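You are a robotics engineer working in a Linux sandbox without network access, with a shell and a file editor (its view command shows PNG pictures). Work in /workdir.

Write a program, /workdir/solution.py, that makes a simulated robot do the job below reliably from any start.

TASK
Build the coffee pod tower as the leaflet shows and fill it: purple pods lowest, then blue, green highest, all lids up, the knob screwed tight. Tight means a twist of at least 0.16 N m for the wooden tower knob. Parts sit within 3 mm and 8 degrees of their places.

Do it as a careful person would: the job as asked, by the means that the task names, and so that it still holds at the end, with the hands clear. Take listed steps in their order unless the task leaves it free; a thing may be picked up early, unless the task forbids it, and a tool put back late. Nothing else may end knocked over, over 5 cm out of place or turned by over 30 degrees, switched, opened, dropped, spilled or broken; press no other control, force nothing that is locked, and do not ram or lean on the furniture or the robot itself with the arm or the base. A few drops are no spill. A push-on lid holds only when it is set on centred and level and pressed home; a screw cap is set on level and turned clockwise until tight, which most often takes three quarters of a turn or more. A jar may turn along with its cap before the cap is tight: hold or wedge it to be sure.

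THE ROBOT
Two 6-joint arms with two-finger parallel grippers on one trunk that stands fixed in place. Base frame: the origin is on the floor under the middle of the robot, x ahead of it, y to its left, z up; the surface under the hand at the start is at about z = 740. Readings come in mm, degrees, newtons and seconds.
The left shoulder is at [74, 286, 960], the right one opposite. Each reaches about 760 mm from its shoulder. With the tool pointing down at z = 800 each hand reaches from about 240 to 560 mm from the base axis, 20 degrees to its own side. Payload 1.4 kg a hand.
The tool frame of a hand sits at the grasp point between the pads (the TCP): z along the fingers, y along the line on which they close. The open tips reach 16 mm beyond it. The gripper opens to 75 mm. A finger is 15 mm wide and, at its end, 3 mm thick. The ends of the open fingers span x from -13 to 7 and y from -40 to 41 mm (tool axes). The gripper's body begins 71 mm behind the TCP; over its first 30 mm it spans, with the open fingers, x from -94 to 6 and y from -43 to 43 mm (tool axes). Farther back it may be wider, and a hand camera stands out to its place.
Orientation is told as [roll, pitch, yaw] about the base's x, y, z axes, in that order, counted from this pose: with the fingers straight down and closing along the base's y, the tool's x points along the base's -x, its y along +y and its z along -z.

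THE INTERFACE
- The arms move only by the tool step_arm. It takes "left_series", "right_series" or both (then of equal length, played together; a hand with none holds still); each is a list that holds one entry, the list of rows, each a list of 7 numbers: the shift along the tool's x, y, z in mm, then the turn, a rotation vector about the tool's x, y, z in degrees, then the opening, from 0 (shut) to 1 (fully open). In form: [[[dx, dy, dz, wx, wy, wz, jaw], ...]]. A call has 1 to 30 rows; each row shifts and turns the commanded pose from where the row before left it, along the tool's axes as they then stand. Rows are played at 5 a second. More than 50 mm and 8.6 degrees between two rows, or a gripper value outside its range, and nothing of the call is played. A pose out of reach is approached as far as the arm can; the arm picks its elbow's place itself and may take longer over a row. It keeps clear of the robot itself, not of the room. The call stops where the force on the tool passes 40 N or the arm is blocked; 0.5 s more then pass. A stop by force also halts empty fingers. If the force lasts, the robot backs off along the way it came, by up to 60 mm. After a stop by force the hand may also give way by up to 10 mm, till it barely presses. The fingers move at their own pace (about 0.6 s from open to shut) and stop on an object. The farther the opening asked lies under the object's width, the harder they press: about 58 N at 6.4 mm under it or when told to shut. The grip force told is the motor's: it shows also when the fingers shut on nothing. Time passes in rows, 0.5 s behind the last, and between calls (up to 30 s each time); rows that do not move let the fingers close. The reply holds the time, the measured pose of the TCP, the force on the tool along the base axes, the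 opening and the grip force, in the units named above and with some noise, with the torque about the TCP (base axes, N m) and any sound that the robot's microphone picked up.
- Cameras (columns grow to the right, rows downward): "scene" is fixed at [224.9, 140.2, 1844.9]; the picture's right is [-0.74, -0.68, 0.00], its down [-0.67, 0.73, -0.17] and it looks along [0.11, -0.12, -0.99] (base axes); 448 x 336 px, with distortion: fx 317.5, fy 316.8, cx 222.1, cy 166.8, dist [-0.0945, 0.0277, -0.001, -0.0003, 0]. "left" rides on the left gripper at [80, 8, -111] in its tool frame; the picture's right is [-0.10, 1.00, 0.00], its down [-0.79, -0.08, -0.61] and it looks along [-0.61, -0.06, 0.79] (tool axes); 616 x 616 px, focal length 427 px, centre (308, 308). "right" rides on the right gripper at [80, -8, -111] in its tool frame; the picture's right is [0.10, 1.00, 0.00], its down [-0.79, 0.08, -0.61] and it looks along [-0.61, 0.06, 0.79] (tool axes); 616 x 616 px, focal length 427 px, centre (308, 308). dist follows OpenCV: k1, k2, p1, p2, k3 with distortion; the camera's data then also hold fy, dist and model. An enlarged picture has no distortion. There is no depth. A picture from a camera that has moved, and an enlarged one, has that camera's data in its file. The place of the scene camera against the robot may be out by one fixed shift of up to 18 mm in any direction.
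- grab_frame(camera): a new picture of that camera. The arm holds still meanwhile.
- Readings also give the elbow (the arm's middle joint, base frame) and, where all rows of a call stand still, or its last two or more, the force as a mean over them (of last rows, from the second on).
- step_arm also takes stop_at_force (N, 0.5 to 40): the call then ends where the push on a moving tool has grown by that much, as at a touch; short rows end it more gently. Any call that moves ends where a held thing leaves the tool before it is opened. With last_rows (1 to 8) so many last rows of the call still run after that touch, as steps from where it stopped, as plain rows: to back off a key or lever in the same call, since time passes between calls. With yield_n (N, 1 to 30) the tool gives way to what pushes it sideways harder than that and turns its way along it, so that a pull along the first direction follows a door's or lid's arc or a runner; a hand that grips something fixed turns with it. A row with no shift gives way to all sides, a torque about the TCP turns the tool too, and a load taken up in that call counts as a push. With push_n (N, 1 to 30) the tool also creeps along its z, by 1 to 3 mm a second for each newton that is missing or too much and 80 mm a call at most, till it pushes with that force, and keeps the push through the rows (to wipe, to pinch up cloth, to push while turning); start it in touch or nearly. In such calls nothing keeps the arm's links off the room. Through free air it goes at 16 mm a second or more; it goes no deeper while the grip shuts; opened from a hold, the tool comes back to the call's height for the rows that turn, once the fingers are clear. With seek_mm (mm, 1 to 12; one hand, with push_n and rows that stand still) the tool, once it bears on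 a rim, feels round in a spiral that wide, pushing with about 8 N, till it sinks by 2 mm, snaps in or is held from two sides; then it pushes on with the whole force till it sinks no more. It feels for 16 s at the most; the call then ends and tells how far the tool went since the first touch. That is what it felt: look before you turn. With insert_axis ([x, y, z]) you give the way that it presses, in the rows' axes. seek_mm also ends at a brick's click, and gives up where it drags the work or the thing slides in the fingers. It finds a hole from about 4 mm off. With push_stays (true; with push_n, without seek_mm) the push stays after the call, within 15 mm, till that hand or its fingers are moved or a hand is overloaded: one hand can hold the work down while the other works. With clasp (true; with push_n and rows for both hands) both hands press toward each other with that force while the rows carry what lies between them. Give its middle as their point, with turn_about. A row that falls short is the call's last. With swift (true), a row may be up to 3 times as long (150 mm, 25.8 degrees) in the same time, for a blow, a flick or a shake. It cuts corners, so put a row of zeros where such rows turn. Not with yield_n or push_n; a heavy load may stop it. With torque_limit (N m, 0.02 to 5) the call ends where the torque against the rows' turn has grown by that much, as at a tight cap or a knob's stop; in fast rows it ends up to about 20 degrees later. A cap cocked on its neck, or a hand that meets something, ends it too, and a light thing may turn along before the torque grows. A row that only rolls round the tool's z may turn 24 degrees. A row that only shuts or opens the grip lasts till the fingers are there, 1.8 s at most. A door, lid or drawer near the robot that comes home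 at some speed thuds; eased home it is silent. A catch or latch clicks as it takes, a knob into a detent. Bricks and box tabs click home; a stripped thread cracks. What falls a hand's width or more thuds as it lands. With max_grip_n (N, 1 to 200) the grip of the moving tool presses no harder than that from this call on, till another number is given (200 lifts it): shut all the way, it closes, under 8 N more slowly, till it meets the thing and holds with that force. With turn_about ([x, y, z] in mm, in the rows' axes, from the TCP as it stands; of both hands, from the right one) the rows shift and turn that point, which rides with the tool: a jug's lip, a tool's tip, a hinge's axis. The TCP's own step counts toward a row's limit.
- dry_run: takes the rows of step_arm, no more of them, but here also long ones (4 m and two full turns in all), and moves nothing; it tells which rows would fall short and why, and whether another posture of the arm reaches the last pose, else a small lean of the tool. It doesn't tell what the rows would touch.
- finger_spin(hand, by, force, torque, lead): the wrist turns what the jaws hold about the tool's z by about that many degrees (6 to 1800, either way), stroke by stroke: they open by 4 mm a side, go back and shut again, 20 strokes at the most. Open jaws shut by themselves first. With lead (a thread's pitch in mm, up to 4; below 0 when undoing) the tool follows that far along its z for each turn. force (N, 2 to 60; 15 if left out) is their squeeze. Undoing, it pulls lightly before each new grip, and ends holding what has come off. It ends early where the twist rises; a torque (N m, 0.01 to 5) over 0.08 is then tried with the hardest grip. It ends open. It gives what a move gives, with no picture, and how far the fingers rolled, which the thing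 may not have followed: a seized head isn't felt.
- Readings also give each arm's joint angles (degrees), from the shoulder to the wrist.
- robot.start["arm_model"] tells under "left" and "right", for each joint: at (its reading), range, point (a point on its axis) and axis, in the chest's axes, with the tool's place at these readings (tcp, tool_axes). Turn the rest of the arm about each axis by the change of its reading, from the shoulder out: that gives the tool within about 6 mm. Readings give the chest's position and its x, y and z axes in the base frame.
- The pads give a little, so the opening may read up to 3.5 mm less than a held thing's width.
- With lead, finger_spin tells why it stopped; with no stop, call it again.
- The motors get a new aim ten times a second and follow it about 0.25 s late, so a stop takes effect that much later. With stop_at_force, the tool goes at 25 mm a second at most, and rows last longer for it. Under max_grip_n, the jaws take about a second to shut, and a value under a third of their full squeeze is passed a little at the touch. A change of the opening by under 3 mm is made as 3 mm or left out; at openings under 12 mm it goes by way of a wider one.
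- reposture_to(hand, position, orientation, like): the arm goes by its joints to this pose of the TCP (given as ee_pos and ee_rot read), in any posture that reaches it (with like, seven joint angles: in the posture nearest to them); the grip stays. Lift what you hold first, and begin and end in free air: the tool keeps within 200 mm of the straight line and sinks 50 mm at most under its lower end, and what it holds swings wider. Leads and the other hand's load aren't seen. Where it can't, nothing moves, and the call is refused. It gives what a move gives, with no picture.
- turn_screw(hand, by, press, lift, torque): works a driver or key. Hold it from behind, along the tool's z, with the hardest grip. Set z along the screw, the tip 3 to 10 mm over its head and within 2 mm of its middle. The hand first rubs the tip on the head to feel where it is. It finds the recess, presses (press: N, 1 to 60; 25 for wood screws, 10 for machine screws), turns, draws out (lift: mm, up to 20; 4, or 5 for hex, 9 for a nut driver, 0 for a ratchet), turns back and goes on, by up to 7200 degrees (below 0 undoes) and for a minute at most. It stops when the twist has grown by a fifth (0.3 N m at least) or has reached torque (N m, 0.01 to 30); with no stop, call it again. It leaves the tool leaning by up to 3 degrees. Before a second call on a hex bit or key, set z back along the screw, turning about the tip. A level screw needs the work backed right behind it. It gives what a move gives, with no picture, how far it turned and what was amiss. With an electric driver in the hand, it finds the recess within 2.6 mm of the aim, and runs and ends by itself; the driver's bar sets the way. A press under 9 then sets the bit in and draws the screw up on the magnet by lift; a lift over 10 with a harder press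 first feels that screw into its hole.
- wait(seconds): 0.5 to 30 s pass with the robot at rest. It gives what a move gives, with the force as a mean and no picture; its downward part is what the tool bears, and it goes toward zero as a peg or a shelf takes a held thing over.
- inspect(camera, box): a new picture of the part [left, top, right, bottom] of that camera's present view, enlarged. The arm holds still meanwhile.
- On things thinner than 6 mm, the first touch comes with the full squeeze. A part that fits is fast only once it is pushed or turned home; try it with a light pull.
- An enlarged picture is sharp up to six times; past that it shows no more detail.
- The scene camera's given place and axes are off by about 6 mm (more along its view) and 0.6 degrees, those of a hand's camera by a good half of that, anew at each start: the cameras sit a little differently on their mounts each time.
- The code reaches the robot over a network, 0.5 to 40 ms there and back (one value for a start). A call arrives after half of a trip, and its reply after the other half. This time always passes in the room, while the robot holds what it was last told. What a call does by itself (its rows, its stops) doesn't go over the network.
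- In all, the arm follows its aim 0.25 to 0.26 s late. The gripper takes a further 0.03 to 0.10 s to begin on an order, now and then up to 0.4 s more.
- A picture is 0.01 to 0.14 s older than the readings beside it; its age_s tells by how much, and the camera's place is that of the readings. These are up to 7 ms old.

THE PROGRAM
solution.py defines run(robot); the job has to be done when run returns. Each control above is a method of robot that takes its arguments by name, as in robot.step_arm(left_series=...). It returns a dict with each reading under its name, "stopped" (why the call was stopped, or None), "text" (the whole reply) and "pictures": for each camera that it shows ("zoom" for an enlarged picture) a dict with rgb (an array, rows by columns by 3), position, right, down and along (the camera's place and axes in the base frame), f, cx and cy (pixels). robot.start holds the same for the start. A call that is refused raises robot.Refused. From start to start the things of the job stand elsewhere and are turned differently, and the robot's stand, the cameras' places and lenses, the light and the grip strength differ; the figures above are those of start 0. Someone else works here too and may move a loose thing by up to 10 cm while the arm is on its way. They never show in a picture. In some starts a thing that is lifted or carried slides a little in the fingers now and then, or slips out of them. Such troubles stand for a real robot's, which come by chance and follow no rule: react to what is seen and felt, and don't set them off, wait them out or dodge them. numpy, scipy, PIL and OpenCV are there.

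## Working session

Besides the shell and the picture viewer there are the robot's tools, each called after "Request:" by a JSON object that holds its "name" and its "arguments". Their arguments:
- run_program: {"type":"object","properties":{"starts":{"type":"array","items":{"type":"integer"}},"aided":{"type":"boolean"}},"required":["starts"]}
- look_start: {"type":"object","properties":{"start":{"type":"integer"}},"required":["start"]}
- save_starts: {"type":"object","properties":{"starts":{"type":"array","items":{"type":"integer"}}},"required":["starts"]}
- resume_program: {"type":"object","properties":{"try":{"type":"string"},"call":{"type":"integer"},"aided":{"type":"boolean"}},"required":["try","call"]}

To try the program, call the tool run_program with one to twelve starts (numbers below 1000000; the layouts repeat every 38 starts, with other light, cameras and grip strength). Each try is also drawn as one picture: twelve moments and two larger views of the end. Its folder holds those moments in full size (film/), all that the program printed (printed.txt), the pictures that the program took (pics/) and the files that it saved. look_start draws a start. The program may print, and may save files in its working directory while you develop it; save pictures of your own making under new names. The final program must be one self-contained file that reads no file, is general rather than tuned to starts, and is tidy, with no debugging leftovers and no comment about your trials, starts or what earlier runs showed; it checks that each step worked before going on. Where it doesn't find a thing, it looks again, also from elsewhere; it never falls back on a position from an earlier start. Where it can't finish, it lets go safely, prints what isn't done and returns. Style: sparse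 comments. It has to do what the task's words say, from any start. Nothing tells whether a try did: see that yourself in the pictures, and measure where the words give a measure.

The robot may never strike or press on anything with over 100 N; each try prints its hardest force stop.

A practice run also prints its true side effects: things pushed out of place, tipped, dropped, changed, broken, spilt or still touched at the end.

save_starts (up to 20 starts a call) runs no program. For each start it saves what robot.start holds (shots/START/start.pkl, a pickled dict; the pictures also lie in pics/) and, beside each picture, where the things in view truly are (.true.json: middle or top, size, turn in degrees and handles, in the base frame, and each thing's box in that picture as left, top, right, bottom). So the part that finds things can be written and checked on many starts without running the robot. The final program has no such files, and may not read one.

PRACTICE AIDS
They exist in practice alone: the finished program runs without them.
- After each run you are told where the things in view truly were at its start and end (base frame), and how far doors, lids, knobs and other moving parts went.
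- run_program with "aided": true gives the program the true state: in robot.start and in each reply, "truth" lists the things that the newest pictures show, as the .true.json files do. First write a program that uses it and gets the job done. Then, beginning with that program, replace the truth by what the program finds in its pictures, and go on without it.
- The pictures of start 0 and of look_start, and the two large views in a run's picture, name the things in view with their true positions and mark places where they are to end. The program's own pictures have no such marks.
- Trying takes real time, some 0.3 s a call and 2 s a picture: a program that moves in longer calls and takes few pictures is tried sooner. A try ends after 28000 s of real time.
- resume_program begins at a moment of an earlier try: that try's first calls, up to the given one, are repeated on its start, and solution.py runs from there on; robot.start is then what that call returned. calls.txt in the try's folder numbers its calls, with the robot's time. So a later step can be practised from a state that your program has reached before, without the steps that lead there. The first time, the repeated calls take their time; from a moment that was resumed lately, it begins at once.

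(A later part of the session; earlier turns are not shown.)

```bash
cd /workdir && sed -n 1,420p src/f_job.py
```

```text
# How a part is held: the height on it, the tool's point there, opening, force, the part's width and the tool's tilts.
Grasp = namedtuple('Grasp', 'height point opening force width tilts')
GRASP = {
    'pod': Grasp(43, (-2, 0, 0), 64, 12, 49.6, (0, -10, -20, -30, -40)),
    'sleeve': Grasp(33, (0, 0, 5), 36, 15, 19.1, (-20, -30, -40)),
    'washer': Grasp(2.5, (1.5, 0, 13), 44, 15, 24.8, (0, -10, -20)),
    'knob': Grasp(21, (1, 0, 4), 54, 30, 33.8, (0, -10, -20)),
    'tier': Grasp(3, (7, 0, 16), 56, 200, 44.2, (-40,)),
}
Plan = namedtuple('Plan', 'cost arm thing hold index')
YAWS = np.arange(-180, 180, 10.)
HOVER = 50.
# Bearing, radius, twist and tilt of the first pictures, all taken from above the post.
SURVEY = [(-25, 280, 0, 0), (-52, 290, -12, 0), (-48, 400, 25, -18), (-15, 400, -25, -18), (-25, 220, 35, 5),
          (5, 280, 0, 0), (15, 400, 20, -18), (35, 300, -40, 0), (15, 220, 10, 5), (58, 250, 0, 2)]
ANGLES = [(-105, 0), (-60, 0), (-45, -30), (0, -40), (45, -30), (0, 20), (60, 0), (105, 0)]


def grips(thing):
    """Sets of stances from which the thing can be taken; within a set it comes to sit alike in the hand."""
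    grasp = GRASP[thing.kind]
    if thing.kind == 'tier':
        rings = seats(thing, grasp.height)
        yaws = bearing(thing.p - rings) + np.arange(-45, 46, 15)[:, None]
        return [stances(rings + 2.5 * heading(yaw), grasp.point, yaw, tilt) for yaw in yaws for tilt in grasp.tilts]
    return [stances(thing.point(grasp.height), grasp.point, YAWS, tilt) for tilt in grasp.tilts]


def landings(load, target):
    """Stances that bring the load to the target."""
    tilt = deg(np.arctan2(load.R[0, 2], -load.R[2, 2]))
    if load.kind == 'tier':
        return stances(target.p, load.p, bearing(target.R[:, 0]) - bearing(aim(0, tilt) @ load.R[:, 0]) + np.arange(0, 360, 90), tilt)
    return stances(target.p, load.p, YAWS, tilt)


class Job:
    def __init__(self, robot):
        self.robot = robot
        self.arms = self.left, self.right = [Planner(robot, name) for name in ('left', 'right')]
        self.loose, self.tower, self.lost = [], [], []
        self.ground = self.site = None
        self.out = list(self.arms)
        self.tries = 0
        self.rng = np.random.default_rng(0)

    # What is known

    def foot(self):
        return next((thing for thing in self.tower + self.loose if thing.kind == 'foot'), None)

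    def solids(self, but=None):
        solids = [solid for thing in self.tower + self.loose if thing is not but for solid in thing.solids()]
        return solids if self.foot() else solids + [(*AREA.mean(0), 900, TIP - 4)]

    def missing(self):
        return Counter(PARTS) - Counter(str(thing) for thing in self.tower + self.loose + [arm.load for arm in self.arms])

    def top(self):
        """The highest tier, or the foot, with what stands on it."""
        return self.tower[max(k for k, thing in enumerate(self.tower) if thing.kind in ('foot', 'tier')):]

    def threaded(self, thing):
        return bool(self.tower) and apart(thing.p, self.tower[0].p) < 12

    def places(self, kind):
        """Where the next part of this kind belongs."""
        top, foot = self.top(), self.tower[0]
        if kind == 'pod':
            return [Thing(kind, p) for p in seats(top[0], DISC) if all(apart(p, thing.p) > 20 for thing in top)]
        below = [thing for thing in top if thing.kind != 'pod'][-1]
        return [Thing(kind, at(foot.p, below.p[2] + (16 if below is foot else below.height)), foot.R)]

    def hinders(self, p, thing):
        """Whether the thing at p would be in the way of the foot or of the work at the tower."""
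        foot = self.foot()
        way = np.linspace(foot.p, foot.p if self.tower else self.site, 15)
        return apart(p[..., None, :], way).min(-1) < foot.radius + thing.radius + (26 if thing.height > 30 else 6)

    # Moving and looking

    def park(self, arm):
        arm.travel(arm.unpolar([65 * arm.side, 200, 1010, 0, 0]), self.solids())
        self.out.remove(arm)

    def move(self, arm, stance):
        for other in [other for other in self.out if other is not arm]:
            self.park(other)
        self.out = [arm]
        arm.travel(stance, self.solids())

    def look(self, arm, p=None, *wishes):
        """A picture from where the arm is, or of the point p."""
        if p is not None:
            self.move(arm, arm.viewpoint(p, self.solids(), *wishes))
        arm.play([], rest=1)
        held = [arm.load.set_in(*arm.tool())] if arm.load else []
        return View(arm, self.robot.grab_frame(camera=arm.name)['pictures'][arm.name], self.tower + self.loose + held)

    def explore(self):
        survey = Survey(self.arms)
        for arm in self.arms:
            arm.anchor()
        for arm in self.arms:
            for angle, radius, twist, tilt in SURVEY:
                self.move(arm, arm.unpolar([angle * arm.side, radius, 1000, twist * arm.side, tilt]))
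                survey.add(self.look(arm))
        survey.calibrate()
        survey.review()
        survey.calibrate()
        self.loose = survey.things()
        self.search('foot', 'tier')
        self.ground = Ground(survey.views, self.loose)
        Planner.rear = self.ground.back + 25
        for arm in self.arms[::-1]:
            things = sorted((thing for thing in self.loose if thing.kind in ('pod', 'tier')), key=lambda thing: abs(apart(thing.p, arm.base) - 340))
            for k, angles in enumerate(ANGLES):
                view = self.look(arm, things[k % 2].point(20), *angles, 210)
                survey.add(view)
                self.refresh(view)
        survey.calibrate()
        self.loose = survey.things()
        self.search(*PARTS)

    def fresh(self, view, name, **where):
        """Things of this name in the view that aren't on the map."""
        found = [thing for thing in view.find(name.split()[-1], **where) if str(thing) == name]
        return [thing for thing in found if not any(thing.same(other) for other in self.tower + self.loose)
                and (not self.ground or thing.p[0] < self.ground.back + 40)]

    def refresh(self, view, wanted=None):
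        """Follows up the loose things in view that have been moved, and the wanted one to the millimetre."""
        for thing in list(self.loose):
            fitted, seen, share = view.follow(thing, CLOSE[thing.kind])
            if seen > .3 and share > .5:
                if thing is wanted:
                    thing.take_pose(fitted)
            elif seen > .5 or thing is wanted:
                view.things.remove(thing)
                found = self.fresh(view, str(thing), near=thing.p, within=130)
                if found:
                    thing.take_pose(min(found, key=lambda other: apart(other.p, thing.p)))
                    thing.take_pose(view.follow(thing, CLOSE[thing.kind])[0])
                elif thing is wanted:
                    self.loose.remove(thing)
                    self.lost.append(thing.p)
                    raise Trouble(f'the {thing} is not where it was')
                view.things.append(thing)

    def search(self, *needed):
        """Looks round the places where things were lost, and all over the table for what is needed."""
        grid = [np.array([x, y, 0.]) for k, x in enumerate((330, 530)) for y in np.arange(-400, 700, 175)[::1 - 2 * k]]
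        points = [p + d for p in self.lost for d in (0, *70 * heading(np.array([0, 120, 240])))]
        close = len(points)
        self.lost = []
        for k, p in enumerate(points + [p + self.rng.uniform(-50, 50, 3) for p in 2 * grid]):
            if not self.missing() or k >= close and not Counter(needed) - Counter(map(str, self.loose)):
                break
            arm = min(self.arms, key=lambda arm: apart(p, arm.base))
            try:
                view = self.look(arm, at(p, TABLE), self.rng.uniform(-45, 45), 0, 270)
            except Trouble:
                continue
            self.refresh(view)
            for name, count in self.missing().items():
                self.loose += self.fresh(view, name)[:count]

    def align(self, view):
        """How far the top of the tower seems shifted in this view; None where it doesn't show well."""
        top = self.top()
        fitted = view.fit(top, (3, 3, 1.5, .05, .05, .3), (7, 4, 2))
        seen, share = np.transpose([view.match(thing) for thing in fitted])
        if seen.sum() > .3 and seen @ share > .45 * seen.sum():
            return fitted[-1].p - top[-1].p

    # Planning

    def entry(self, target):
        """How far above the target a part first meets what takes it."""
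        return TIP - target.p[2] if self.threaded(target) else 9.

    def landing(self, arm, load, targets):
        """Cost, stance and target of the best way to set the load down."""
        ways = []
        for target in targets:
            # The post ends in the hand before a sleeve is down; from there the sleeve slides.
            short = max(TIP - 96 - target.p[2], 0) if load.kind == 'sleeve' and self.threaded(target) else 0
            options = lifted(landings(load, target), short)
            cost, k = arm.rate(options, self.solids(), GRASP[load.kind].opening, self.entry(target) - short + 22)
            ways.append((cost, lifted(options[k], -short), target))
        return min(ways, key=lambda way: way[0])

    def plan(self, thing, targets):
        """The best way to bring the thing to one of the targets with one grip."""
        best, opening = Plan(np.inf, None, thing, 0, 0), GRASP[thing.kind].opening
        for arm in self.arms:
            for hold, options in enumerate(grips(thing)):
                p, R = pose(options)
                tips = np.array([p + R @ [x, y * (opening / 2 + 2), 16] for x in (-5, 7) for y in (-1, 0, 1)])
                rim = np.maximum(self.ground.rim(tips), 4 * (tips[..., 2] - TABLE - 13)).min(0)
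                cost, k = arm.rate(options, self.solids(thing), opening, self.rise(thing), np.clip(8 - rim, 0, None) / 2)
                if cost < best.cost:
                    cost += self.landing(arm, thing.seen_from(*pose(options[k])), targets)[0]
                    if cost < best.cost:
                        best = Plan(cost, arm, thing, hold, k)
        return best

    def rise(self, thing):
        return max(HOVER, self.entry(thing) + 22)

    def spots(self, thing, arms):
        """Free places for the thing that are handy for these arms, the best first."""
        points = self.ground.points[::3, ::3].reshape(-1, 3).copy()
        points[:, 2] = self.ground.level(points)
        free = np.min([apart(points, other.p) - other.radius for other in self.loose + self.tower if other is not thing], 0) - thing.radius
        cost = np.clip(45 - free, 0, None) / 15 + np.clip(170 - apart(points, self.site), 0, None) / 25
        for arm in arms:
            cost += np.square((apart(points, arm.base) - 350) / 120)
        good = (self.ground.room(points) > thing.radius + 8) & (free > 14) & ~self.hinders(points, thing) & (apart(points, thing.p) > 40)
        chosen = []
        for p in points[good][np.argsort(cost[good])]:
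            if len(chosen) < 12 and all(apart(p, other.p) > 35 for other in chosen):
                chosen.append(Thing(thing.kind, p, turn(2, rad(bearing(thing.R[:, 0]))), thing.colour))
        return chosen

    def relay(self, things, targets=None):
        """A plan and a spot by way of which one of the things can get to the targets."""
        for thing in things:
            for spot in self.spots(thing, self.arms):
                if not targets or self.plan(spot, targets).arm:
                    plan = self.plan(thing, [spot])
                    if plan.arm:
                        return plan, spot
        raise Trouble(f'there is no way to move the {things[0]}')

    # Handling

    def holds(self, arm):
        if arm.load and arm.opening() < .6 * GRASP[arm.load.kind].width:
            self.lost.append(arm.load.set_in(*arm.tool()).p)
            arm.load = None
            arm.grip(40)
        return bool(arm.load)

    def take(self, plan):
        _, arm, thing, hold, index = plan
        grasp, planned = GRASP[thing.kind], thing.p
        arm.grip(grasp.opening, 200)
        if thing.kind == 'tier':
            self.refresh(self.look(arm, thing.point(10), 0, -10, 200), thing)
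        if apart(planned, thing.p) < 8:
            self.move(arm, lifted(grips(thing)[hold][index], HOVER))
            arm.trim(1.5, tries=2)
            self.refresh(self.look(arm), thing)
        if apart(planned, thing.p) >= 8:
            raise Trouble(f'the {thing} has been moved')
        p, R = pose(grips(thing)[hold][index])
        arm.go(p + HOVER * UP, R)
        if arm.sink(p, R) > 5:
            arm.go(p + HOVER * UP, R)
            raise Trouble(f'the fingers met something over the {thing}')
        if abs(arm.grip(0, grasp.force) - grasp.width) > 3:
            arm.grip(grasp.opening)
            arm.go(p + HOVER * UP, R)
            raise Trouble(f'the {thing} is not held properly')
        now, axes = arm.tool()
        arm.load = thing.seen_from(now + axes[:, 1] * ((p - now) @ axes[:, 1]), axes)
        self.loose.remove(thing)
        arm.go(p + self.rise(thing) * UP, R, 14)

    def exact(self, arm, target, in_tower):
        """The tool's pose that brings the load to the target, as both show from here."""
        view = self.look(arm)
        p, R = arm.tool()
        held, _, share = view.follow(view.things[-1], (2.5, 2.5, 2.5, 2, 2, 2))
        if share > .3:
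            arm.load = held.seen_from(p, R)
        shift = self.align(view) if in_tower else None
        up = R @ arm.load.R[:, 2]
        R = spin(deg(np.cross(up, target.R[:, 2]))) @ R
        if target.kind == 'tier':
            R = turn(2, rad(wrap(bearing(target.R[:, 0]) - bearing(R @ arm.load.R[:, 0]), 90))) @ R
        return target.p + (0 if shift is None else shift) - R @ arm.load.p, R

    def lower(self, arm, target, p, R):
        """Brings the load down to the target; returns whether it can be let go."""
        entry, kind = self.entry(target), target.kind
        arm.go(p + (entry + 22) * UP, R)
        arm.sink(p + (entry + 4) * UP, R)
        arm.trim()
        if not self.threaded(target):
            return arm.sink(p - .5 * UP, R) < 4.5
        if kind != 'tier':
            end = {'sleeve': max(entry - 96, 0), 'washer': 0, 'knob': 6}[kind]
            return arm.sink(p + (end - .5) * UP, R, 15) < (4.3 if kind == 'knob' else 8)
        if arm.sink(p + (entry - 10) * UP, R) > 5:
            return False
        for twist in (0, 4, -4, 8, -8):
            axes = turn(2, rad(twist)) @ R
            tcp = p + (R - axes) @ arm.load.p
            arm.go(at(tcp, arm.tool(arm.goal)[0][2]), axes, 8)
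            if arm.sink(tcp + (entry - 45) * UP, axes, 6, True) < 3:
                arm.sink(tcp - .5 * UP, axes, 20, True)
                return True
        return False

    def put(self, arm, targets, in_tower=False):
        """Sets the load down at one of the targets, and returns that one."""
        name, opening = str(arm.load), GRASP[arm.load.kind].opening
        cost, stance, target = self.landing(arm, arm.load, targets)
        if np.isinf(cost):
            raise Trouble(f'the {name} cannot be set down')
        rise = self.entry(target) + 22
        self.move(arm, lifted(stance, rise))
        arm.trim(1.5, True, 3)
        p, R = self.exact(arm, target, in_tower)
        p += min(self.tries, 3) * .7 * heading(137. * self.tries)
        down = self.lower(arm, target, p, R)
        if down:
            target = Thing(target.kind, target.p, target.R, arm.load.colour)
            arm.load = None
            arm.grip(opening)
        p1, R = arm.tool(arm.goal)
        arm.go(at(p1, p[2] + rise), R)
        if not down:
            raise Trouble(f'the {name} did not go down')
        return target

    def shelve(self, plan, spot):
        self.take(plan)
        self.loose.append(self.put(plan.arm, [spot]))

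    def unload(self):
        for arm in self.arms:
            if self.holds(arm):
                self.loose.append(self.put(arm, self.spots(arm.load.set_in(*arm.tool()), [arm])))

    def confirm(self, arm, target):
        """Looks whether the part sits in its place, and notes where it is."""
        kind = target.kind
        wishes = [None] * (kind in ('pod', 'washer', 'knob')) + [(0, -10, 220), (45, -10, 220), (-45, -10, 220)]
        self.loose.append(target)
        for wish in wishes:
            view = self.look(arm, target.point(target.height), *wish) if wish else self.look(arm)
            shift = None if kind == 'tier' else self.align(view)
            expected = target.p + (0 if shift is None else shift)
            spread = {'pod': (3, 3, 2, 3, 3, .01), 'tier': (4, 4, 2, .3, .3, 3), 'knob': (2, 2, 5, 3, 3, .01)}.get(kind, (2, 2, 2, .5, .5, .01))
            for dz in np.arange(6 * (kind == 'knob'), self.entry(target), 6):
                fitted, seen, share = view.follow(target.moved(expected + dz * UP), spread)
                if seen > .3 and share > .55:
                    off = fitted.p - expected
                    if kind == 'tier' and abs(off[2]) < 4:
                        for thing in self.tower + [target]:
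                            thing.p = thing.p + at(off, 0)
                        target.R = turn(2, rad(bearing(fitted.R[:, 0])))
                    elif norm(off[:2]) < 3 and abs(off[2]) < (11 if kind == 'knob' else 3) and fitted.lean() < (10 if kind == 'knob' else 6):
                        target.p = target.p + at(off, 0) * (kind == 'pod')
                    else:
                        target.p, target.R = target.p + off, fitted.R
                        raise Trouble(f'the {target} sits wrongly')
                    self.tower.append(self.loose.pop())
                    return
        self.lost.append(self.loose.pop().p)
        raise Trouble(f'the {target} is not in its place')

    # The foot

    def at_post(self, p, twist=0., back=0., tilt=-40.):
        yaw = bearing(p - self.left.base) + twist
        return np.array([*at(p - back * heading(yaw), TIP - 57), yaw, tilt])

    def reach_post(self, foot):
        arm, planned = self.left, foot.p
        arm.grip(44, 200)
        self.move(arm, self.at_post(foot.p, 0, 70, -25))
        self.refresh(self.look(arm), foot)
        if apart(planned, foot.p) > 8:
            raise Trouble('the foot has been moved')
        arm.go(*pose(self.at_post(foot.p, 0, 30)), 12)
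        arm.trim(2, True, 3)
        arm.go(*pose(self.at_post(foot.p)), 12)
        arm.trim(.8)

    def leave_post(self, p):
        self.left.grip(44)
        self.left.go(*pose(self.at_post(p)), 12)
        self.left.go(*pose(self.at_post(p, 0, 70, -25)), 14)

    def carry_foot(self, foot):
        """Takes the foot by its post and sets it down where both arms can work at it."""
        arm = self.left
        self.reach_post(foot)
        try:
            if not POST - 1.5 < arm.grip(0, 200) < 1.5 * POST:
                raise Trouble('the post is not between the fingers')
            start = pose(self.at_post(foot.p))
            arm.go(start[0] + 35 * UP, start[1], 8)
            arm.trim(4, True, 4)
            for p in np.linspace(foot.p, self.site, int(apart(foot.p, self.site) / 45) + 2)[1:]:
                arm.steer(*arm.tool(arm.goal), .5)
                arm.go(*pose(lifted(self.at_post(p), 35)), 10)
            arm.trim(2, True, 3)
            lag = arm.lag
            for part in np.linspace(.8, 0, 5):
                arm.lag = lag * min(2 * part, 1)
                arm.go(*pose(lifted(self.at_post(self.site), max(70 * part - 35, 0))), 3)
        finally:
            foot.p = at(arm.tool()[0], TABLE)
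            self.leave_post(foot.p)

    def feel_post(self, foot):
        """Tells by the post's width in four directions how its faces are turned."""
        arm, yaws, widths = self.left, [], []
        self.reach_post(foot)
        for twist in (-33, -11, 11, 33):
            arm.go(*pose(self.at_post(foot.p, twist)), 14)
            arm.trim(.8)
            widths.append(arm.grip(0, 15))
```

```bash
cd /workdir && sed -n 420,560p src/f_job.py; cat src/e9.py; cat src/dbg.py
```

```text
            widths.append(arm.grip(0, 15))
            yaws.append(bearing(arm.tool()[1][:, 1]))
            arm.grip(30)
        self.leave_post(foot.p)
        angles = np.arange(0, 90, .25)
        misses = POST * np.abs(heading(np.array(yaws) - angles[:, None])).sum(-1) - widths
        best = misses.std(1).argmin()
        if np.abs(misses[best]).max() > 1.2:
            raise Trouble('the post does not feel square')
        foot.R = turn(2, rad(angles[best]))

    def choose_site(self):
        points = self.ground.points.reshape(-1, 3)
        room = self.ground.room(points)
        good = (self.ground.outside(points) > 0) & (room > 82) & (apart(points, self.left.base) > 300)
        if not good.any():
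            raise Trouble('there is no room for the tower')
        self.site = at(points[good][np.argmin(points[good, 0] - self.ground.rim(points[good]))], TABLE)

    # The steps; each tells whether it is done

    def set_foot(self):
        self.unload()
        self.search('foot')
        foot = self.foot()
        if not foot:
            raise Trouble('the foot is not to be found')
        self.refresh(self.look(self.left, foot.point(10), 0, -10, 260), foot)
        strays = [thing for thing in self.loose if thing is not foot and self.hinders(thing.p, thing)]
        if strays:
            self.shelve(*self.relay(strays))
        elif apart(foot.p, self.site) > 14:
            self.carry_foot(foot)
        else:
            self.feel_post(foot)
            self.refresh(self.look(self.left), foot)
            foot.p = self.site = at(foot.p, TABLE)
            self.loose.remove(foot)
            self.tower.append(foot)
        return bool(self.tower)

    def add(self, name):
        targets = self.places(name.split()[-1])
        arm = next((arm for arm in self.arms if self.holds(arm)), None)
        if not arm or str(arm.load) != name or np.isinf(self.landing(arm, arm.load, targets)[0]):
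            self.unload()
            self.search(name)
            things = [thing for thing in self.loose if str(thing) == name]
            if not things:
                raise Trouble(f'no {name} is to be found')
            things = [thing for thing in things if thing.p[2] > TABLE + 12] or things
            plan = min((self.plan(thing, targets) for thing in things), key=lambda plan: plan.cost + apart(plan.thing.p, self.site) / 150)
            if not plan.arm:
                self.shelve(*self.relay(sorted(things, key=lambda thing: apart(thing.p, self.site)), targets))
                return False
            self.take(plan)
            arm = plan.arm
        self.confirm(arm, self.put(arm, targets, True))
        return True

    def tighten(self):
        """Turns the knob clockwise, stroke by stroke, till it is down and twice withstands the twist."""
        arm, knob = self.left, self.tower[-1]
        twists = np.linspace(60, -60, 31)
        arcs = [stances(knob.point(23), (1, 0, 0), bearing(knob.p - arm.base) + twists, tilt) for tilt in (-10, -15, -20, -25)]
        reach = arm.reach(lifted(np.array(arcs), 12))
        k = np.argmax((reach > 4).sum(1))
        arc = arcs[k][reach[k] > 4]
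        arm.grip(50, 200)
        self.move(arm, lifted(arc[0], 32))
        height, stops = 7., 0
        for _ in range(45):
            arm.trim(1)
            view = self.look(arm)
            self.tower.pop()
            shift = self.align(view)
            self.tower.append(knob)
            shift = np.zeros(3) if shift is None else shift
            fitted, _, share = view.follow(knob.moved(knob.p + shift + height * UP), (1, 1, 2, 1, 1, .01))
            if share > .5:
                height = np.clip(fitted.p[2] - knob.p[2] - shift[2], 0, 9)
            if stops >= 2 and height < 2.5:
                arm.go(*pose(lifted(arc[0], 32)))
                return True
            way = arc + [*shift + (height - 4) * UP, 0, 0]
            arm.sink(*pose(way[0]))
            arm.trim()
            if abs(arm.grip(0, 200) - GRASP['knob'].width) > 3:
                arm.grip(50)
                raise Trouble('the knob is not between the fingers')
            try:
                arm.play(arm.solve(*pose(lifted(way[1:], -1))), torque_limit=.25)
                stops = 0
            except Trouble:
                stops += 1
            arm.grip(50)
            done = np.abs(wrap(way[:, 3] - arm.stance()[3])).argmin()
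            arm.play(arm.solve(*pose(lifted(way[:done + 1:2][::-1], 4))))
        raise Trouble('the knob does not get tight')

    def persist(self, step, *what):
        self.tries, self.left.shunned, self.right.shunned = 0, [], []
        for _ in range(14):
            try:
                if step(*what):
                    return
            except (Trouble, self.robot.Refused) as trouble:
                print(f'Trying again: {trouble}')
                self.tries += 1
        raise Trouble('it failed too often')

    def work(self):
        self.explore()
        self.choose_site()
        self.persist(self.set_foot)
        for name in STEPS:
            self.persist(self.add, name)
        self.persist(self.tighten)
        for arm in list(self.out):
            self.park(arm)


def run(robot):
    job = Job(robot)
    try:
        job.work()
    except (Trouble, robot.Refused) as trouble:
        print(f'Not finished ({trouble})')
def work(self):
    note = self.robot.note
    def get():
        self.search('tier'); targets = self.places('tier')
        plan = min((self.plan(t, targets) for t in self.loose if t.kind == 'tier'), key=lambda p: p.cost); self.take(plan); return True
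    self.persist(get)
    arm = next(a for a in self.arms if a.load); foot = self.tower[0]
    cost, stance, target = self.landing(arm, arm.load, self.places('tier')); entry = self.entry(target)
    hover = lifted(stance, entry + 22); side = heading(stance[3] + 90); out = heading(stance[3])
    def measure(s, tag):
        self.move(arm, s); arm.trim(1.5, True, 3); v = self.look(arm); p, R = arm.tool()
        held, _, share = v.follow(v.things[-1], (3, 3, 3, 2, 2, 2), (9, 7, 4, 3, 2)); v.hide(held.skin()); n, e = v.post(foot, 756)
        tr = [(t['name'][-4:], t['centre'], t['yaw'], t['tilt']) for t in v.log['truth'] if 'foot' in t['name'] or t['centre'][2] > 900]
        print(tag, 'n', n.round(3).tolist(), 'e %.2f' % e, 'held', held.p.round(2).tolist(), 'in hand', held.seen_from(p, R).p.round(2).tolist(), deg(held.R[:2, 2]), '%.1f' % (bearing(held.R[:, 0]) % 90), round(share, 2), tr)
        arm.load = held.seen_from(p, R); return n, e
    M = []
    for d in (0, 80, 0, -80, 0):
        try: M.append(measure(hover + [*(d * side), 0, 0], f'shift {d}'))
        except Trouble as t: print(d, t)
    for tw in (50, 0, -40, 0):
        s = lifted(stances(target.p, arm.load.p, stance[3] + tw, -40), entry + 22)
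        if arm.reach(s) > 3:
            try: measure(s, f'twist {tw}')
            except Trouble as t: print(tw, t)
    shift = at(np.linalg.lstsq(np.array([n[:2] for n, e in M]), np.array([e for n, e in M]), rcond=None)[0], 0); print('shift', shift, 'out', shift @ out)
    trials = [(0, 0, 0), (-2.5, 0, 0), (0, 2.5, 0), (0, 0, 5), (2.5, 0, 0), (-2, -2, -4), (0, 0, 0)]
    for i, (a, b, yaw) in enumerate(trials):
        n, e = measure(hover + [*shift, 0, 0], 'before')
        p, R = arm.tool(); R = spin(deg(np.cross(R @ arm.load.R[:, 2], UP))) @ R
        R = turn(2, rad(yaw + wrap(bearing(target.R[:, 0]) - bearing(R @ arm.load.R[:, 0]), 90))) @ R
        p = target.p + shift + n * (e - n @ shift) + a * out + b * side - R @ arm.load.p
        note('TRIAL', a, b, yaw)
        arm.go(p + (entry + 22) * UP, R); arm.sink(p + (entry + 4) * UP, R); arm.trim()
        left = arm.sink(p + (entry - 9) * UP, R, push=4)
        if left < 5:
            left = arm.slide(p[2] + entry - 45, 4)
            if left < 3: left = arm.slide(p[2] + (entry - 100 if i < len(trials) - 1 else -.5), 15) + 1000
        print('trial', a, b, yaw, 'left', round(left, 1), 'goal moved', (arm.tool(arm.goal)[0] - p) @ out, (arm.tool(arm.goal)[0] - p) @ side, 'at', (arm.tool()[0] - p) @ out, (arm.tool()[0] - p) @ side)
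        if i < len(trials) - 1:
            g, R = arm.tool(arm.goal)
            while arm.tool()[0][2] < p[2] + entry + 8:
                g = g + 12 * UP + at(arm.force(), 0) / 6; arm.steer(at(g, arm.tool()[0][2]), R, .3); arm.go(g, R, 8)
    load, arm.load = arm.load, None; arm.grip(56); g, R = arm.tool(arm.goal); arm.go(at(g, p[2] + entry + 22), R)
    self.confirm(arm, target)
Job.work = work


import pickle, traceback, time
np.set_printoptions(precision=1, suppress=True, linewidth=200)
NAMES = {'pod tower foot': 'foot', 'black tier': 'tier', 'chrome sleeve': 'sleeve'}
class Spy:
    def __init__(s, r): s.r = r; s.start = r.start; s.Refused = r.Refused; s.n = 0; s.f = open('spy.txt', 'w'); s.truth = []; s.pic = None; s.t = 0
    def note(s, *a):
        s.f.write('## ' + ' '.join(map(str, a)) + '\n'); s.f.flush()
    def __getattr__(s, name):
        def call(**k):
            o = getattr(s.r, name)(**k); s.n += 1; h = 'right' if 'right_series' in k or k.get('hand') == 'right' else 'left'
            rows = k.get(h + '_series', [[]])[0]
            if name == 'grab_frame': s.truth = o.get('truth', []); s.pic = o['pictures'][k['camera']]
            t = f"{s.n} {name} {h[0]} rows {len(rows)} {np.sum(rows,0)[:6] if rows else ''} jaw {rows[-1][6] if rows else 0:.2f} { {a:b for a,b in k.items() if 'series' not in a} or '' }"
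            if h + '_ee_pos' in o and name != 'grab_frame':
                s.t = o['time']; a = JOB[0].arms[h == 'right'] if JOB else None
                t += f" t {o['time']} F {o[h+'_force']} T {o[h+'_ft_torque'][2]} open {o[h+'_opening']} {o[h+'_gripper_force']} "
                if a:
                    keep = a.reply; a.reply = o; p, R = a.tool(); a.reply = keep; t += f"p {p} "
                t += str([l for l in o['text'].split('\n') if not l.startswith(('left_', 'right_', 'left joints allow', 'right joints allow', 'chest', 'time', 'stops so'))] or '')
            s.f.write(t + '\n'); s.f.flush(); return o
        return call
JOB, LOG = [], []
def tup(t): return (t.kind, t.p.copy(), t.R.copy(), t.colour)
def show(x):
    if isinstance(x, Thing): return f'<{x} {x.p} lean {x.lean():.1f} yaw {bearing(x.R[:,0]):.1f}>'
    if isinstance(x, Plan): return f'plan({x.cost:.1f} {x.arm and x.arm.name} {show(x.thing)} {x.arm and x.arm.polar(grips(x.thing)[x.hold][x.index])})'
    if isinstance(x, Arm): return x.name
    if isinstance(x, View): return 'view'
    if isinstance(x, (list, tuple)): return '(' + ', '.join(show(y) for y in x[:6]) + ')'
    if isinstance(x, np.ndarray) and x.shape == (3, 3): return 'R'
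    if isinstance(x, (float, np.floating)): return f'{x:.2f}'
    return str(x)
def trace(cls, name, enter=True):
    f = getattr(cls, name)
    def g(self, *a, **k):
        spy = JOB[0].robot
        if enter: spy.note('>', name, show(a))
        try: r = f(self, *a, **k)
        except Exception as e: spy.note('!', name, repr(e)); raise
        if r is not None: spy.note('<', name, show(r))
        return r
    setattr(cls, name, g)
for n in ('take', 'put', 'confirm', 'search', 'carry_foot', 'feel_post', 'add', 'tighten', 'exact', 'lower', 'relay'): trace(Job, n)
trace(Job, 'align', False); trace(Arm, 'sink'); trace(Arm, 'slide'); trace(View, 'post', False)
_look = Job.look
def look(self, arm, *a):
    v = _look(self, arm, *a); spy = self.robot; k = len(LOG)
    LOG.append(dict(n=spy.n, arm=arm.name, q=v.q, opening=v.opening, x=arm.x.copy(), fitted=arm.fitted, mount=arm.mount, base=arm.base, f=spy.pic['f'], truth=spy.truth,
                    things=[tup(t) for t in v.things], tower=len(self.tower), held=bool(arm.load), fits=[]))
    v.log = LOG[-1]; cv2.imwrite(f'v{k:03d}.png', spy.pic['rgb'][..., ::-1]); spy.note('view', k, arm.polar(arm.stance())); return v
Job.look = look
_follow = View.follow
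def follow(self, thing, *a):
    r = _follow(self, thing, *a)
    if r[1] > 0 and hasattr(self, 'log') and self.log is LOG[-1]:
        self.log['fits'].append((tup(thing), tup(r[0]), r[1], r[2]))
        if JOB[0].site is not None and (norm(thing.point(thing.height / 2) - self.arm.tool(self.q)[0]) < 75 or thing.p[2] > TABLE + 10 or thing.kind == 'foot' or r[1] > .5 > r[2]):
            JOB[0].robot.note('   follow', show(r[0]), 'moved', r[0].p - thing.p, f'seen {r[1]:.2f} share {r[2]:.2f}')
    return r
View.follow = follow
_persist = Job.persist
def persist(self, step, *what):
    state = dict(n=self.robot.n, step=(step.__name__, what), loose=[tup(t) for t in self.loose], tower=[tup(t) for t in self.tower], site=self.site, ground=self.ground.__dict__, rear=Planner.rear,
                 out=[a.name for a in self.out], arms=[{k: v for k, v in a.__dict__.items() if k not in ('robot', 'reply', 'load')} for a in self.arms])
    STATES.append(state); self.robot.note('STATE', len(STATES) - 1, state['step'], 'cpu', round(time.process_time()))
    return _persist(self, step, *what)
Job.persist = persist
STATES = []
_run = run
_init = Job.__init__
def init(self, robot):
    _init(self, robot); JOB[:] = [self]
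Job.__init__ = init
def run(robot):
    spy = Spy(robot); LOG.clear(); STATES.clear(); JOB.clear()
    try: _run(spy)
    except Exception: traceback.print_exc(); print(traceback.format_exc())
    finally:
        pickle.dump((LOG, STATES), open('log.pkl', 'wb')); print('calls', spy.n, 'views', len(LOG), 'time', spy.t, 'cpu', round(time.process_time()), 'tower', len(JOB[0].tower))

def restore(self, robot, state):
    JOB[:] = [self]; self.robot = robot; self.arms = []
    for d in state['arms']:
        a = Planner.__new__(Planner); a.__dict__.update(d); a.robot, a.reply, a.load = robot, robot.start, None; self.arms.append(a)
    self.left, self.right = self.arms
    self.loose, self.tower, self.lost = [Thing(*t) for t in state['loose']], [Thing(*t) for t in state['tower']], []
    self.site, Planner.rear, self.tries, self.rng = state['site'], state['rear'], 0, np.random.default_rng(0)
    self.ground = Ground.__new__(Ground); self.ground.__dict__.update(state['ground']); self.out = [a for a in self.arms if a.name in state['out']]
    g = self.ground; n = np.int32((AREA[1] - AREA[0]) / 4)[::-1]
    g.points = at(AREA[0], TABLE + 2) + 4 * np.stack([*np.indices(n)[::-1], np.zeros(n)], -1)
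    robot.n = state['n']
def resume(self):
    if not self.tower: self.persist(self.set_foot)
    for name in STEPS[len(self.tower) - 1:]: self.persist(self.add, name)
    self.persist(self.tighten)
    for arm in list(self.out): self.park(arm)
```

```bash
cd /workdir && ls runs/ && grep -n '##' runs/022_start1/spy.txt | cut -c1-260 | head -120
```

```text
002_start1
004_start0
005_start0
006_start0
006_start7
007_start0
008_start0
009_start0
010_start0
011_start0
012_start0
013_start0
014_start0
015_start1
015_start2
015_start3
015_start4
015_start5
015_start6
016_start0
017_start0
018_start0
019_start0
020_start0
021_start1
022_start1
1:## STATE 0 ('get', ()) cpu 1
2:## > search (tier)
3:## > take (plan(6.1 left <tier [533.7 280.  743.3] lean 0.0 yaw -1.7> [  2.3 437.9 763.1 -34.  -40. ]))
8:## view 0 [ -3.6 470.4 830.    1.2 -10. ]
12:## view 1 [  2.4 436.3 813.2 -34.2 -40. ]
14:## > sink ([494.  318.8 763.4], R)
22:## < sink -1.70
32:## view 2 [ -28.2  324.1 1002.3  -36.8  -40.3]
33:##    follow <tier [354.2  95.2 981.7] lean 0.4 yaw -36.8> moved [ 0.2 -0.9 -0.6] seen 0.67 share 0.52
34:## < post ([ 1.   0.3 -0. ], -0.70)
40:## view 3 [ -18.4  377.5 1002.4  -46.6  -40.3]
41:##    follow <tier [427.7 129.8 982.8] lean 0.1 yaw -36.4> moved [-0.2  0.8  0.3] seen 0.68 share 0.45
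42:## < post ([ 1.  -0.1  0. ], -1.70)
49:## view 4 [ -28.2  324.1 1002.3  -36.8  -40.3]
50:##    follow <tier [354.9  95.6 981. ] lean 0.3 yaw -36.1> moved [ 0.2 -0.7 -0.3] seen 0.68 share 0.48
51:## < post ([ 0.9  0.3 -0. ], -0.10)
58:## view 5 [ -41.2  283.5 1002.3  -23.8  -40.3]
59:##    follow <tier [283.6  61.5 983.9] lean 0.4 yaw -36.4> moved [ 0.   0.1 -0.1] seen 0.68 share 0.51
60:## < post ([ 0.7  0.7 -0. ], 0.90)
66:## view 6 [ -28.2  324.1 1002.3  -36.8  -40.3]
67:##    follow <tier [355.5  94.8 982. ] lean 0.6 yaw -36.3> moved [ 0.  -0.1 -0. ] seen 0.69 share 0.52
68:## < post ([ 1.   0.3 -0. ], 0.10)
74:## view 7 [ -35.6  306.5 1003.3   20.7  -40. ]
75:##    follow <tier [354.5  95.2 982.7] lean 0.5 yaw 14.6> moved [-0.  -0.4 -0.2] seen 0.68 share 0.55
76:## < post ([ 0.4  0.9 -0. ], -0.50)
82:## view 8 [ -28.   323.8 1003.5  -37.   -40. ]
83:##    follow <tier [354.7  96.6 983.4] lean 0.9 yaw -36.2> moved [ 0.2  0.5 -0. ] seen 0.68 share 0.50
84:## < post ([ 1.   0.3 -0. ], -0.50)
89:## view 9 [ -26.2  358.2 1003.5  -78.7  -40. ]
90:##    follow <tier [355.3  96.4 982.1] lean 1.1 yaw -75.0> moved [-0.1 -0.1 -0.3] seen 0.68 share 0.52
91:## < post ([ 0.9 -0.4  0. ], -0.70)
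98:## view 10 [ -28.1  323.7 1003.8  -36.9  -40. ]
99:##    follow <tier [355.5  95.8 985.3] lean 0.2 yaw -36.1> moved [0.  0.1 0.2] seen 0.68 share 0.52
100:## < post ([ 1.   0.3 -0. ], -0.10)
107:## view 11 [ -27.8  321.5 1002.3  -37.2  -40.3]
108:##    follow <tier [353.1  98.6 981.2] lean 0.9 yaw -36.3> moved [-0.2  0.1  0. ] seen 0.69 share 0.47
109:## < post ([ 1.   0.3 -0. ], 0.10)
110:## TRIAL 0 0 0
112:## > sink ([343.3 150.3 985.2], R)
118:## < sink 0.18
119:## > sink ([343.3 150.3 972.2], R)
124:## < sink -0.07
125:## > slide (936.18, 4)
137:## < slide -1.37
138:## > slide (881.18, 15)
146:## < slide 0.49
163:## view 12 [ -27.8  321.5 1002.3  -37.2  -40.3]
164:##    follow <tier [352.7  98.6 981.4] lean 1.2 yaw -38.3> moved [-0.6  0.4 -0.2] seen 0.66 share 0.43
165:## < post ([ 1.   0.3 -0. ], -0.10)
166:## TRIAL -2.5 0 0
168:## > sink ([340.7 151.9 985. ], R)
174:## < sink -0.64
177:## > sink ([340.7 151.9 972. ], R)
183:## < sink -0.68
184:## > slide (935.99, 4)
198:## < slide 0.59
199:## > slide (880.99, 15)
208:## < slide -0.01
226:## view 13 [ -27.8  321.5 1002.3  -37.2  -40.3]
227:##    follow <tier [353.1  99.2 980.7] lean 1.7 yaw -38.4> moved [ 0.   0.  -0.5] seen 0.66 share 0.45
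228:## < post ([ 1.   0.3 -0. ], 3.90)
229:## TRIAL 0 2.5 0
231:## > sink ([347.8 152.1 985. ], R)
238:## < sink -1.46
240:## > sink ([347.8 152.1 972. ], R)
245:## < sink 7.91
254:## view 14 [ -27.8  321.5 1002.3  -37.2  -40.3]
255:##    follow <tier [352.9  98.9 981.8] lean 1.2 yaw -38.3> moved [-0.1  0.2  0.7] seen 0.66 share 0.43
256:## < post ([ 1.   0.3 -0. ], 2.50)
257:## TRIAL 0 0 5
259:## > sink ([340.  149.  984.8], R)
265:## < sink 0.09
266:## > sink ([340.  149.  971.8], R)
271:## < sink 0.42
272:## > slide (935.84, 4)
282:## < slide 21.78
293:## view 15 [ -27.8  321.5 1002.3  -37.2  -40.3]
294:##    follow <tier [353.8  98.3 982.4] lean 0.9 yaw -37.5> moved [ 0.4 -0.2 -0.2] seen 0.67 share 0.38
295:## < post ([ 1.   0.3 -0. ], 3.30)
296:## TRIAL 2.5 0 0
298:## > sink ([346.6 148.6 985. ], R)
304:## < sink -0.98
306:## > sink ([346.6 148.6 972. ], R)
315:## < sink -2.65
316:## > slide (935.97, 4)
323:## < slide 17.48
334:## view 16 [ -27.8  321.5 1002.3  -37.2  -40.3]
335:##    follow <tier [353.8 103.  986.3] lean 0.4 yaw -35.4> moved [0.2 4.5 3.3] seen 0.66 share 0.13
336:## < post ([ 1.   0.3 -0. ], 3.70)
337:## TRIAL -2 -2 -4
339:## > sink ([348.6 148.2 982.2], R)
345:## < sink 0.08
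346:## > sink ([348.6 148.2 969.2], R)
352:## < sink 6.05
361:## view 17 [ -27.8  321.5 1002.3  -37.2  -40.3]
362:##    follow <tier [353.1 109.6 986.2] lean 1.3 yaw -35.1> moved [0.4 5.6 2.2] seen 0.65 share 0.20
363:## < post ([ 1.   0.3 -0. ], 2.70)
364:## TRIAL 0 0 0
366:## > sink ([347.1 141.  979.7], R)
372:## < sink -1.96
375:## > sink ([347.1 141.  966.7], R)
380:## < sink 9.10
383:## > confirm (left, <tier [355.3  95.5 756. ] lean 0.0 yaw 55.0>)
387:## view 18 [-36.7 284.6 921.8   2.  -20. ]
388:##    follow <tier [353.6  96.6 751.4] lean 0.1 yaw 55.0> moved [-1.7  1.1 -4.6] seen 0.71 share 0.11
389:##    follow <tier [356.4  95.4 762.3] lean 0.0 yaw 57.7> moved [ 1.1 -0.1  0.3] seen 0.74 share 0.06
390:##    follow <tier [353.6  96.  767.2] lean 0.1 yaw 56.0> moved [-1.6  0.5 -0.8] seen 0.79 share 0.06
391:##    follow <tier [357.5  94.9 772.6] lean 0.0 yaw 52.9> moved [ 2.2 -0.6 -1.4] seen 0.78 share 0.04
392:##    follow <tier [356.7  93.9 782.6] lean 0.1 yaw 52.4> moved [ 1.4 -1.6  2.6] seen 0.82 share 0.08
393:##    follow <tier [356.9  94.8 786.3] lean 0.2 yaw 56.8> moved [ 1.7 -0.7  0.3] seen 0.82 share 0.13
394:##    follow <tier [356.   95.8 789.9] lean 0.2 yaw 54.4> moved [ 0.7  0.3 -2.1] seen 0.87 share 0.08
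395:##    follow <tier [356.   94.9 797.4] lean 0.3 yaw 54.8> moved [ 0.8 -0.6 -0.6] seen 0.88 share 0.07
396:##    follow <tier [358.3  93.8 800.2] lean 0.2 yaw 54.4> moved [ 3.  -1.7 -3.8] seen 0.86 share 0.11
397:##    follow <tier [355.1  97.2 811.1] lean 0.1 yaw 55.7> moved [-0.2  1.7  1.1] seen 0.93 share 0.09
398:##    follow <tier [355.9  94.9 813.9] lean 0.1 yaw 57.3> moved [ 0.7 -0.6 -2.1] seen 0.96 share 0.00
399:##    follow <tier [354.2  97.1 825. ] lean 0.1 yaw 57.0> moved [-1.1  1.6  3. ] seen 0.97 share 0.00
400:##    follow <tier [354.5  93.4 827.1] lean 0.3 yaw 55.7> moved [-0.7 -2.1 -0.9] seen 0.97 share 0.00
401:##    follow <tier [352.8  96.3 834.5] lean 0.1 yaw 54.4> moved [-2.5  0.7  0.5] seen 0.96 share 0.00
402:##    follow <tier [356.4  93.8 839.3] lean 0.1 yaw 51.8> moved [ 1.2 -1.7 -0.7] seen 0.93 share 0.00
403:##    follow <tier [353.8  94.8 846.4] lean 0.1 yaw 56.1> moved [-1.5 -0.7  0.4] seen 0.93 share 0.00
```

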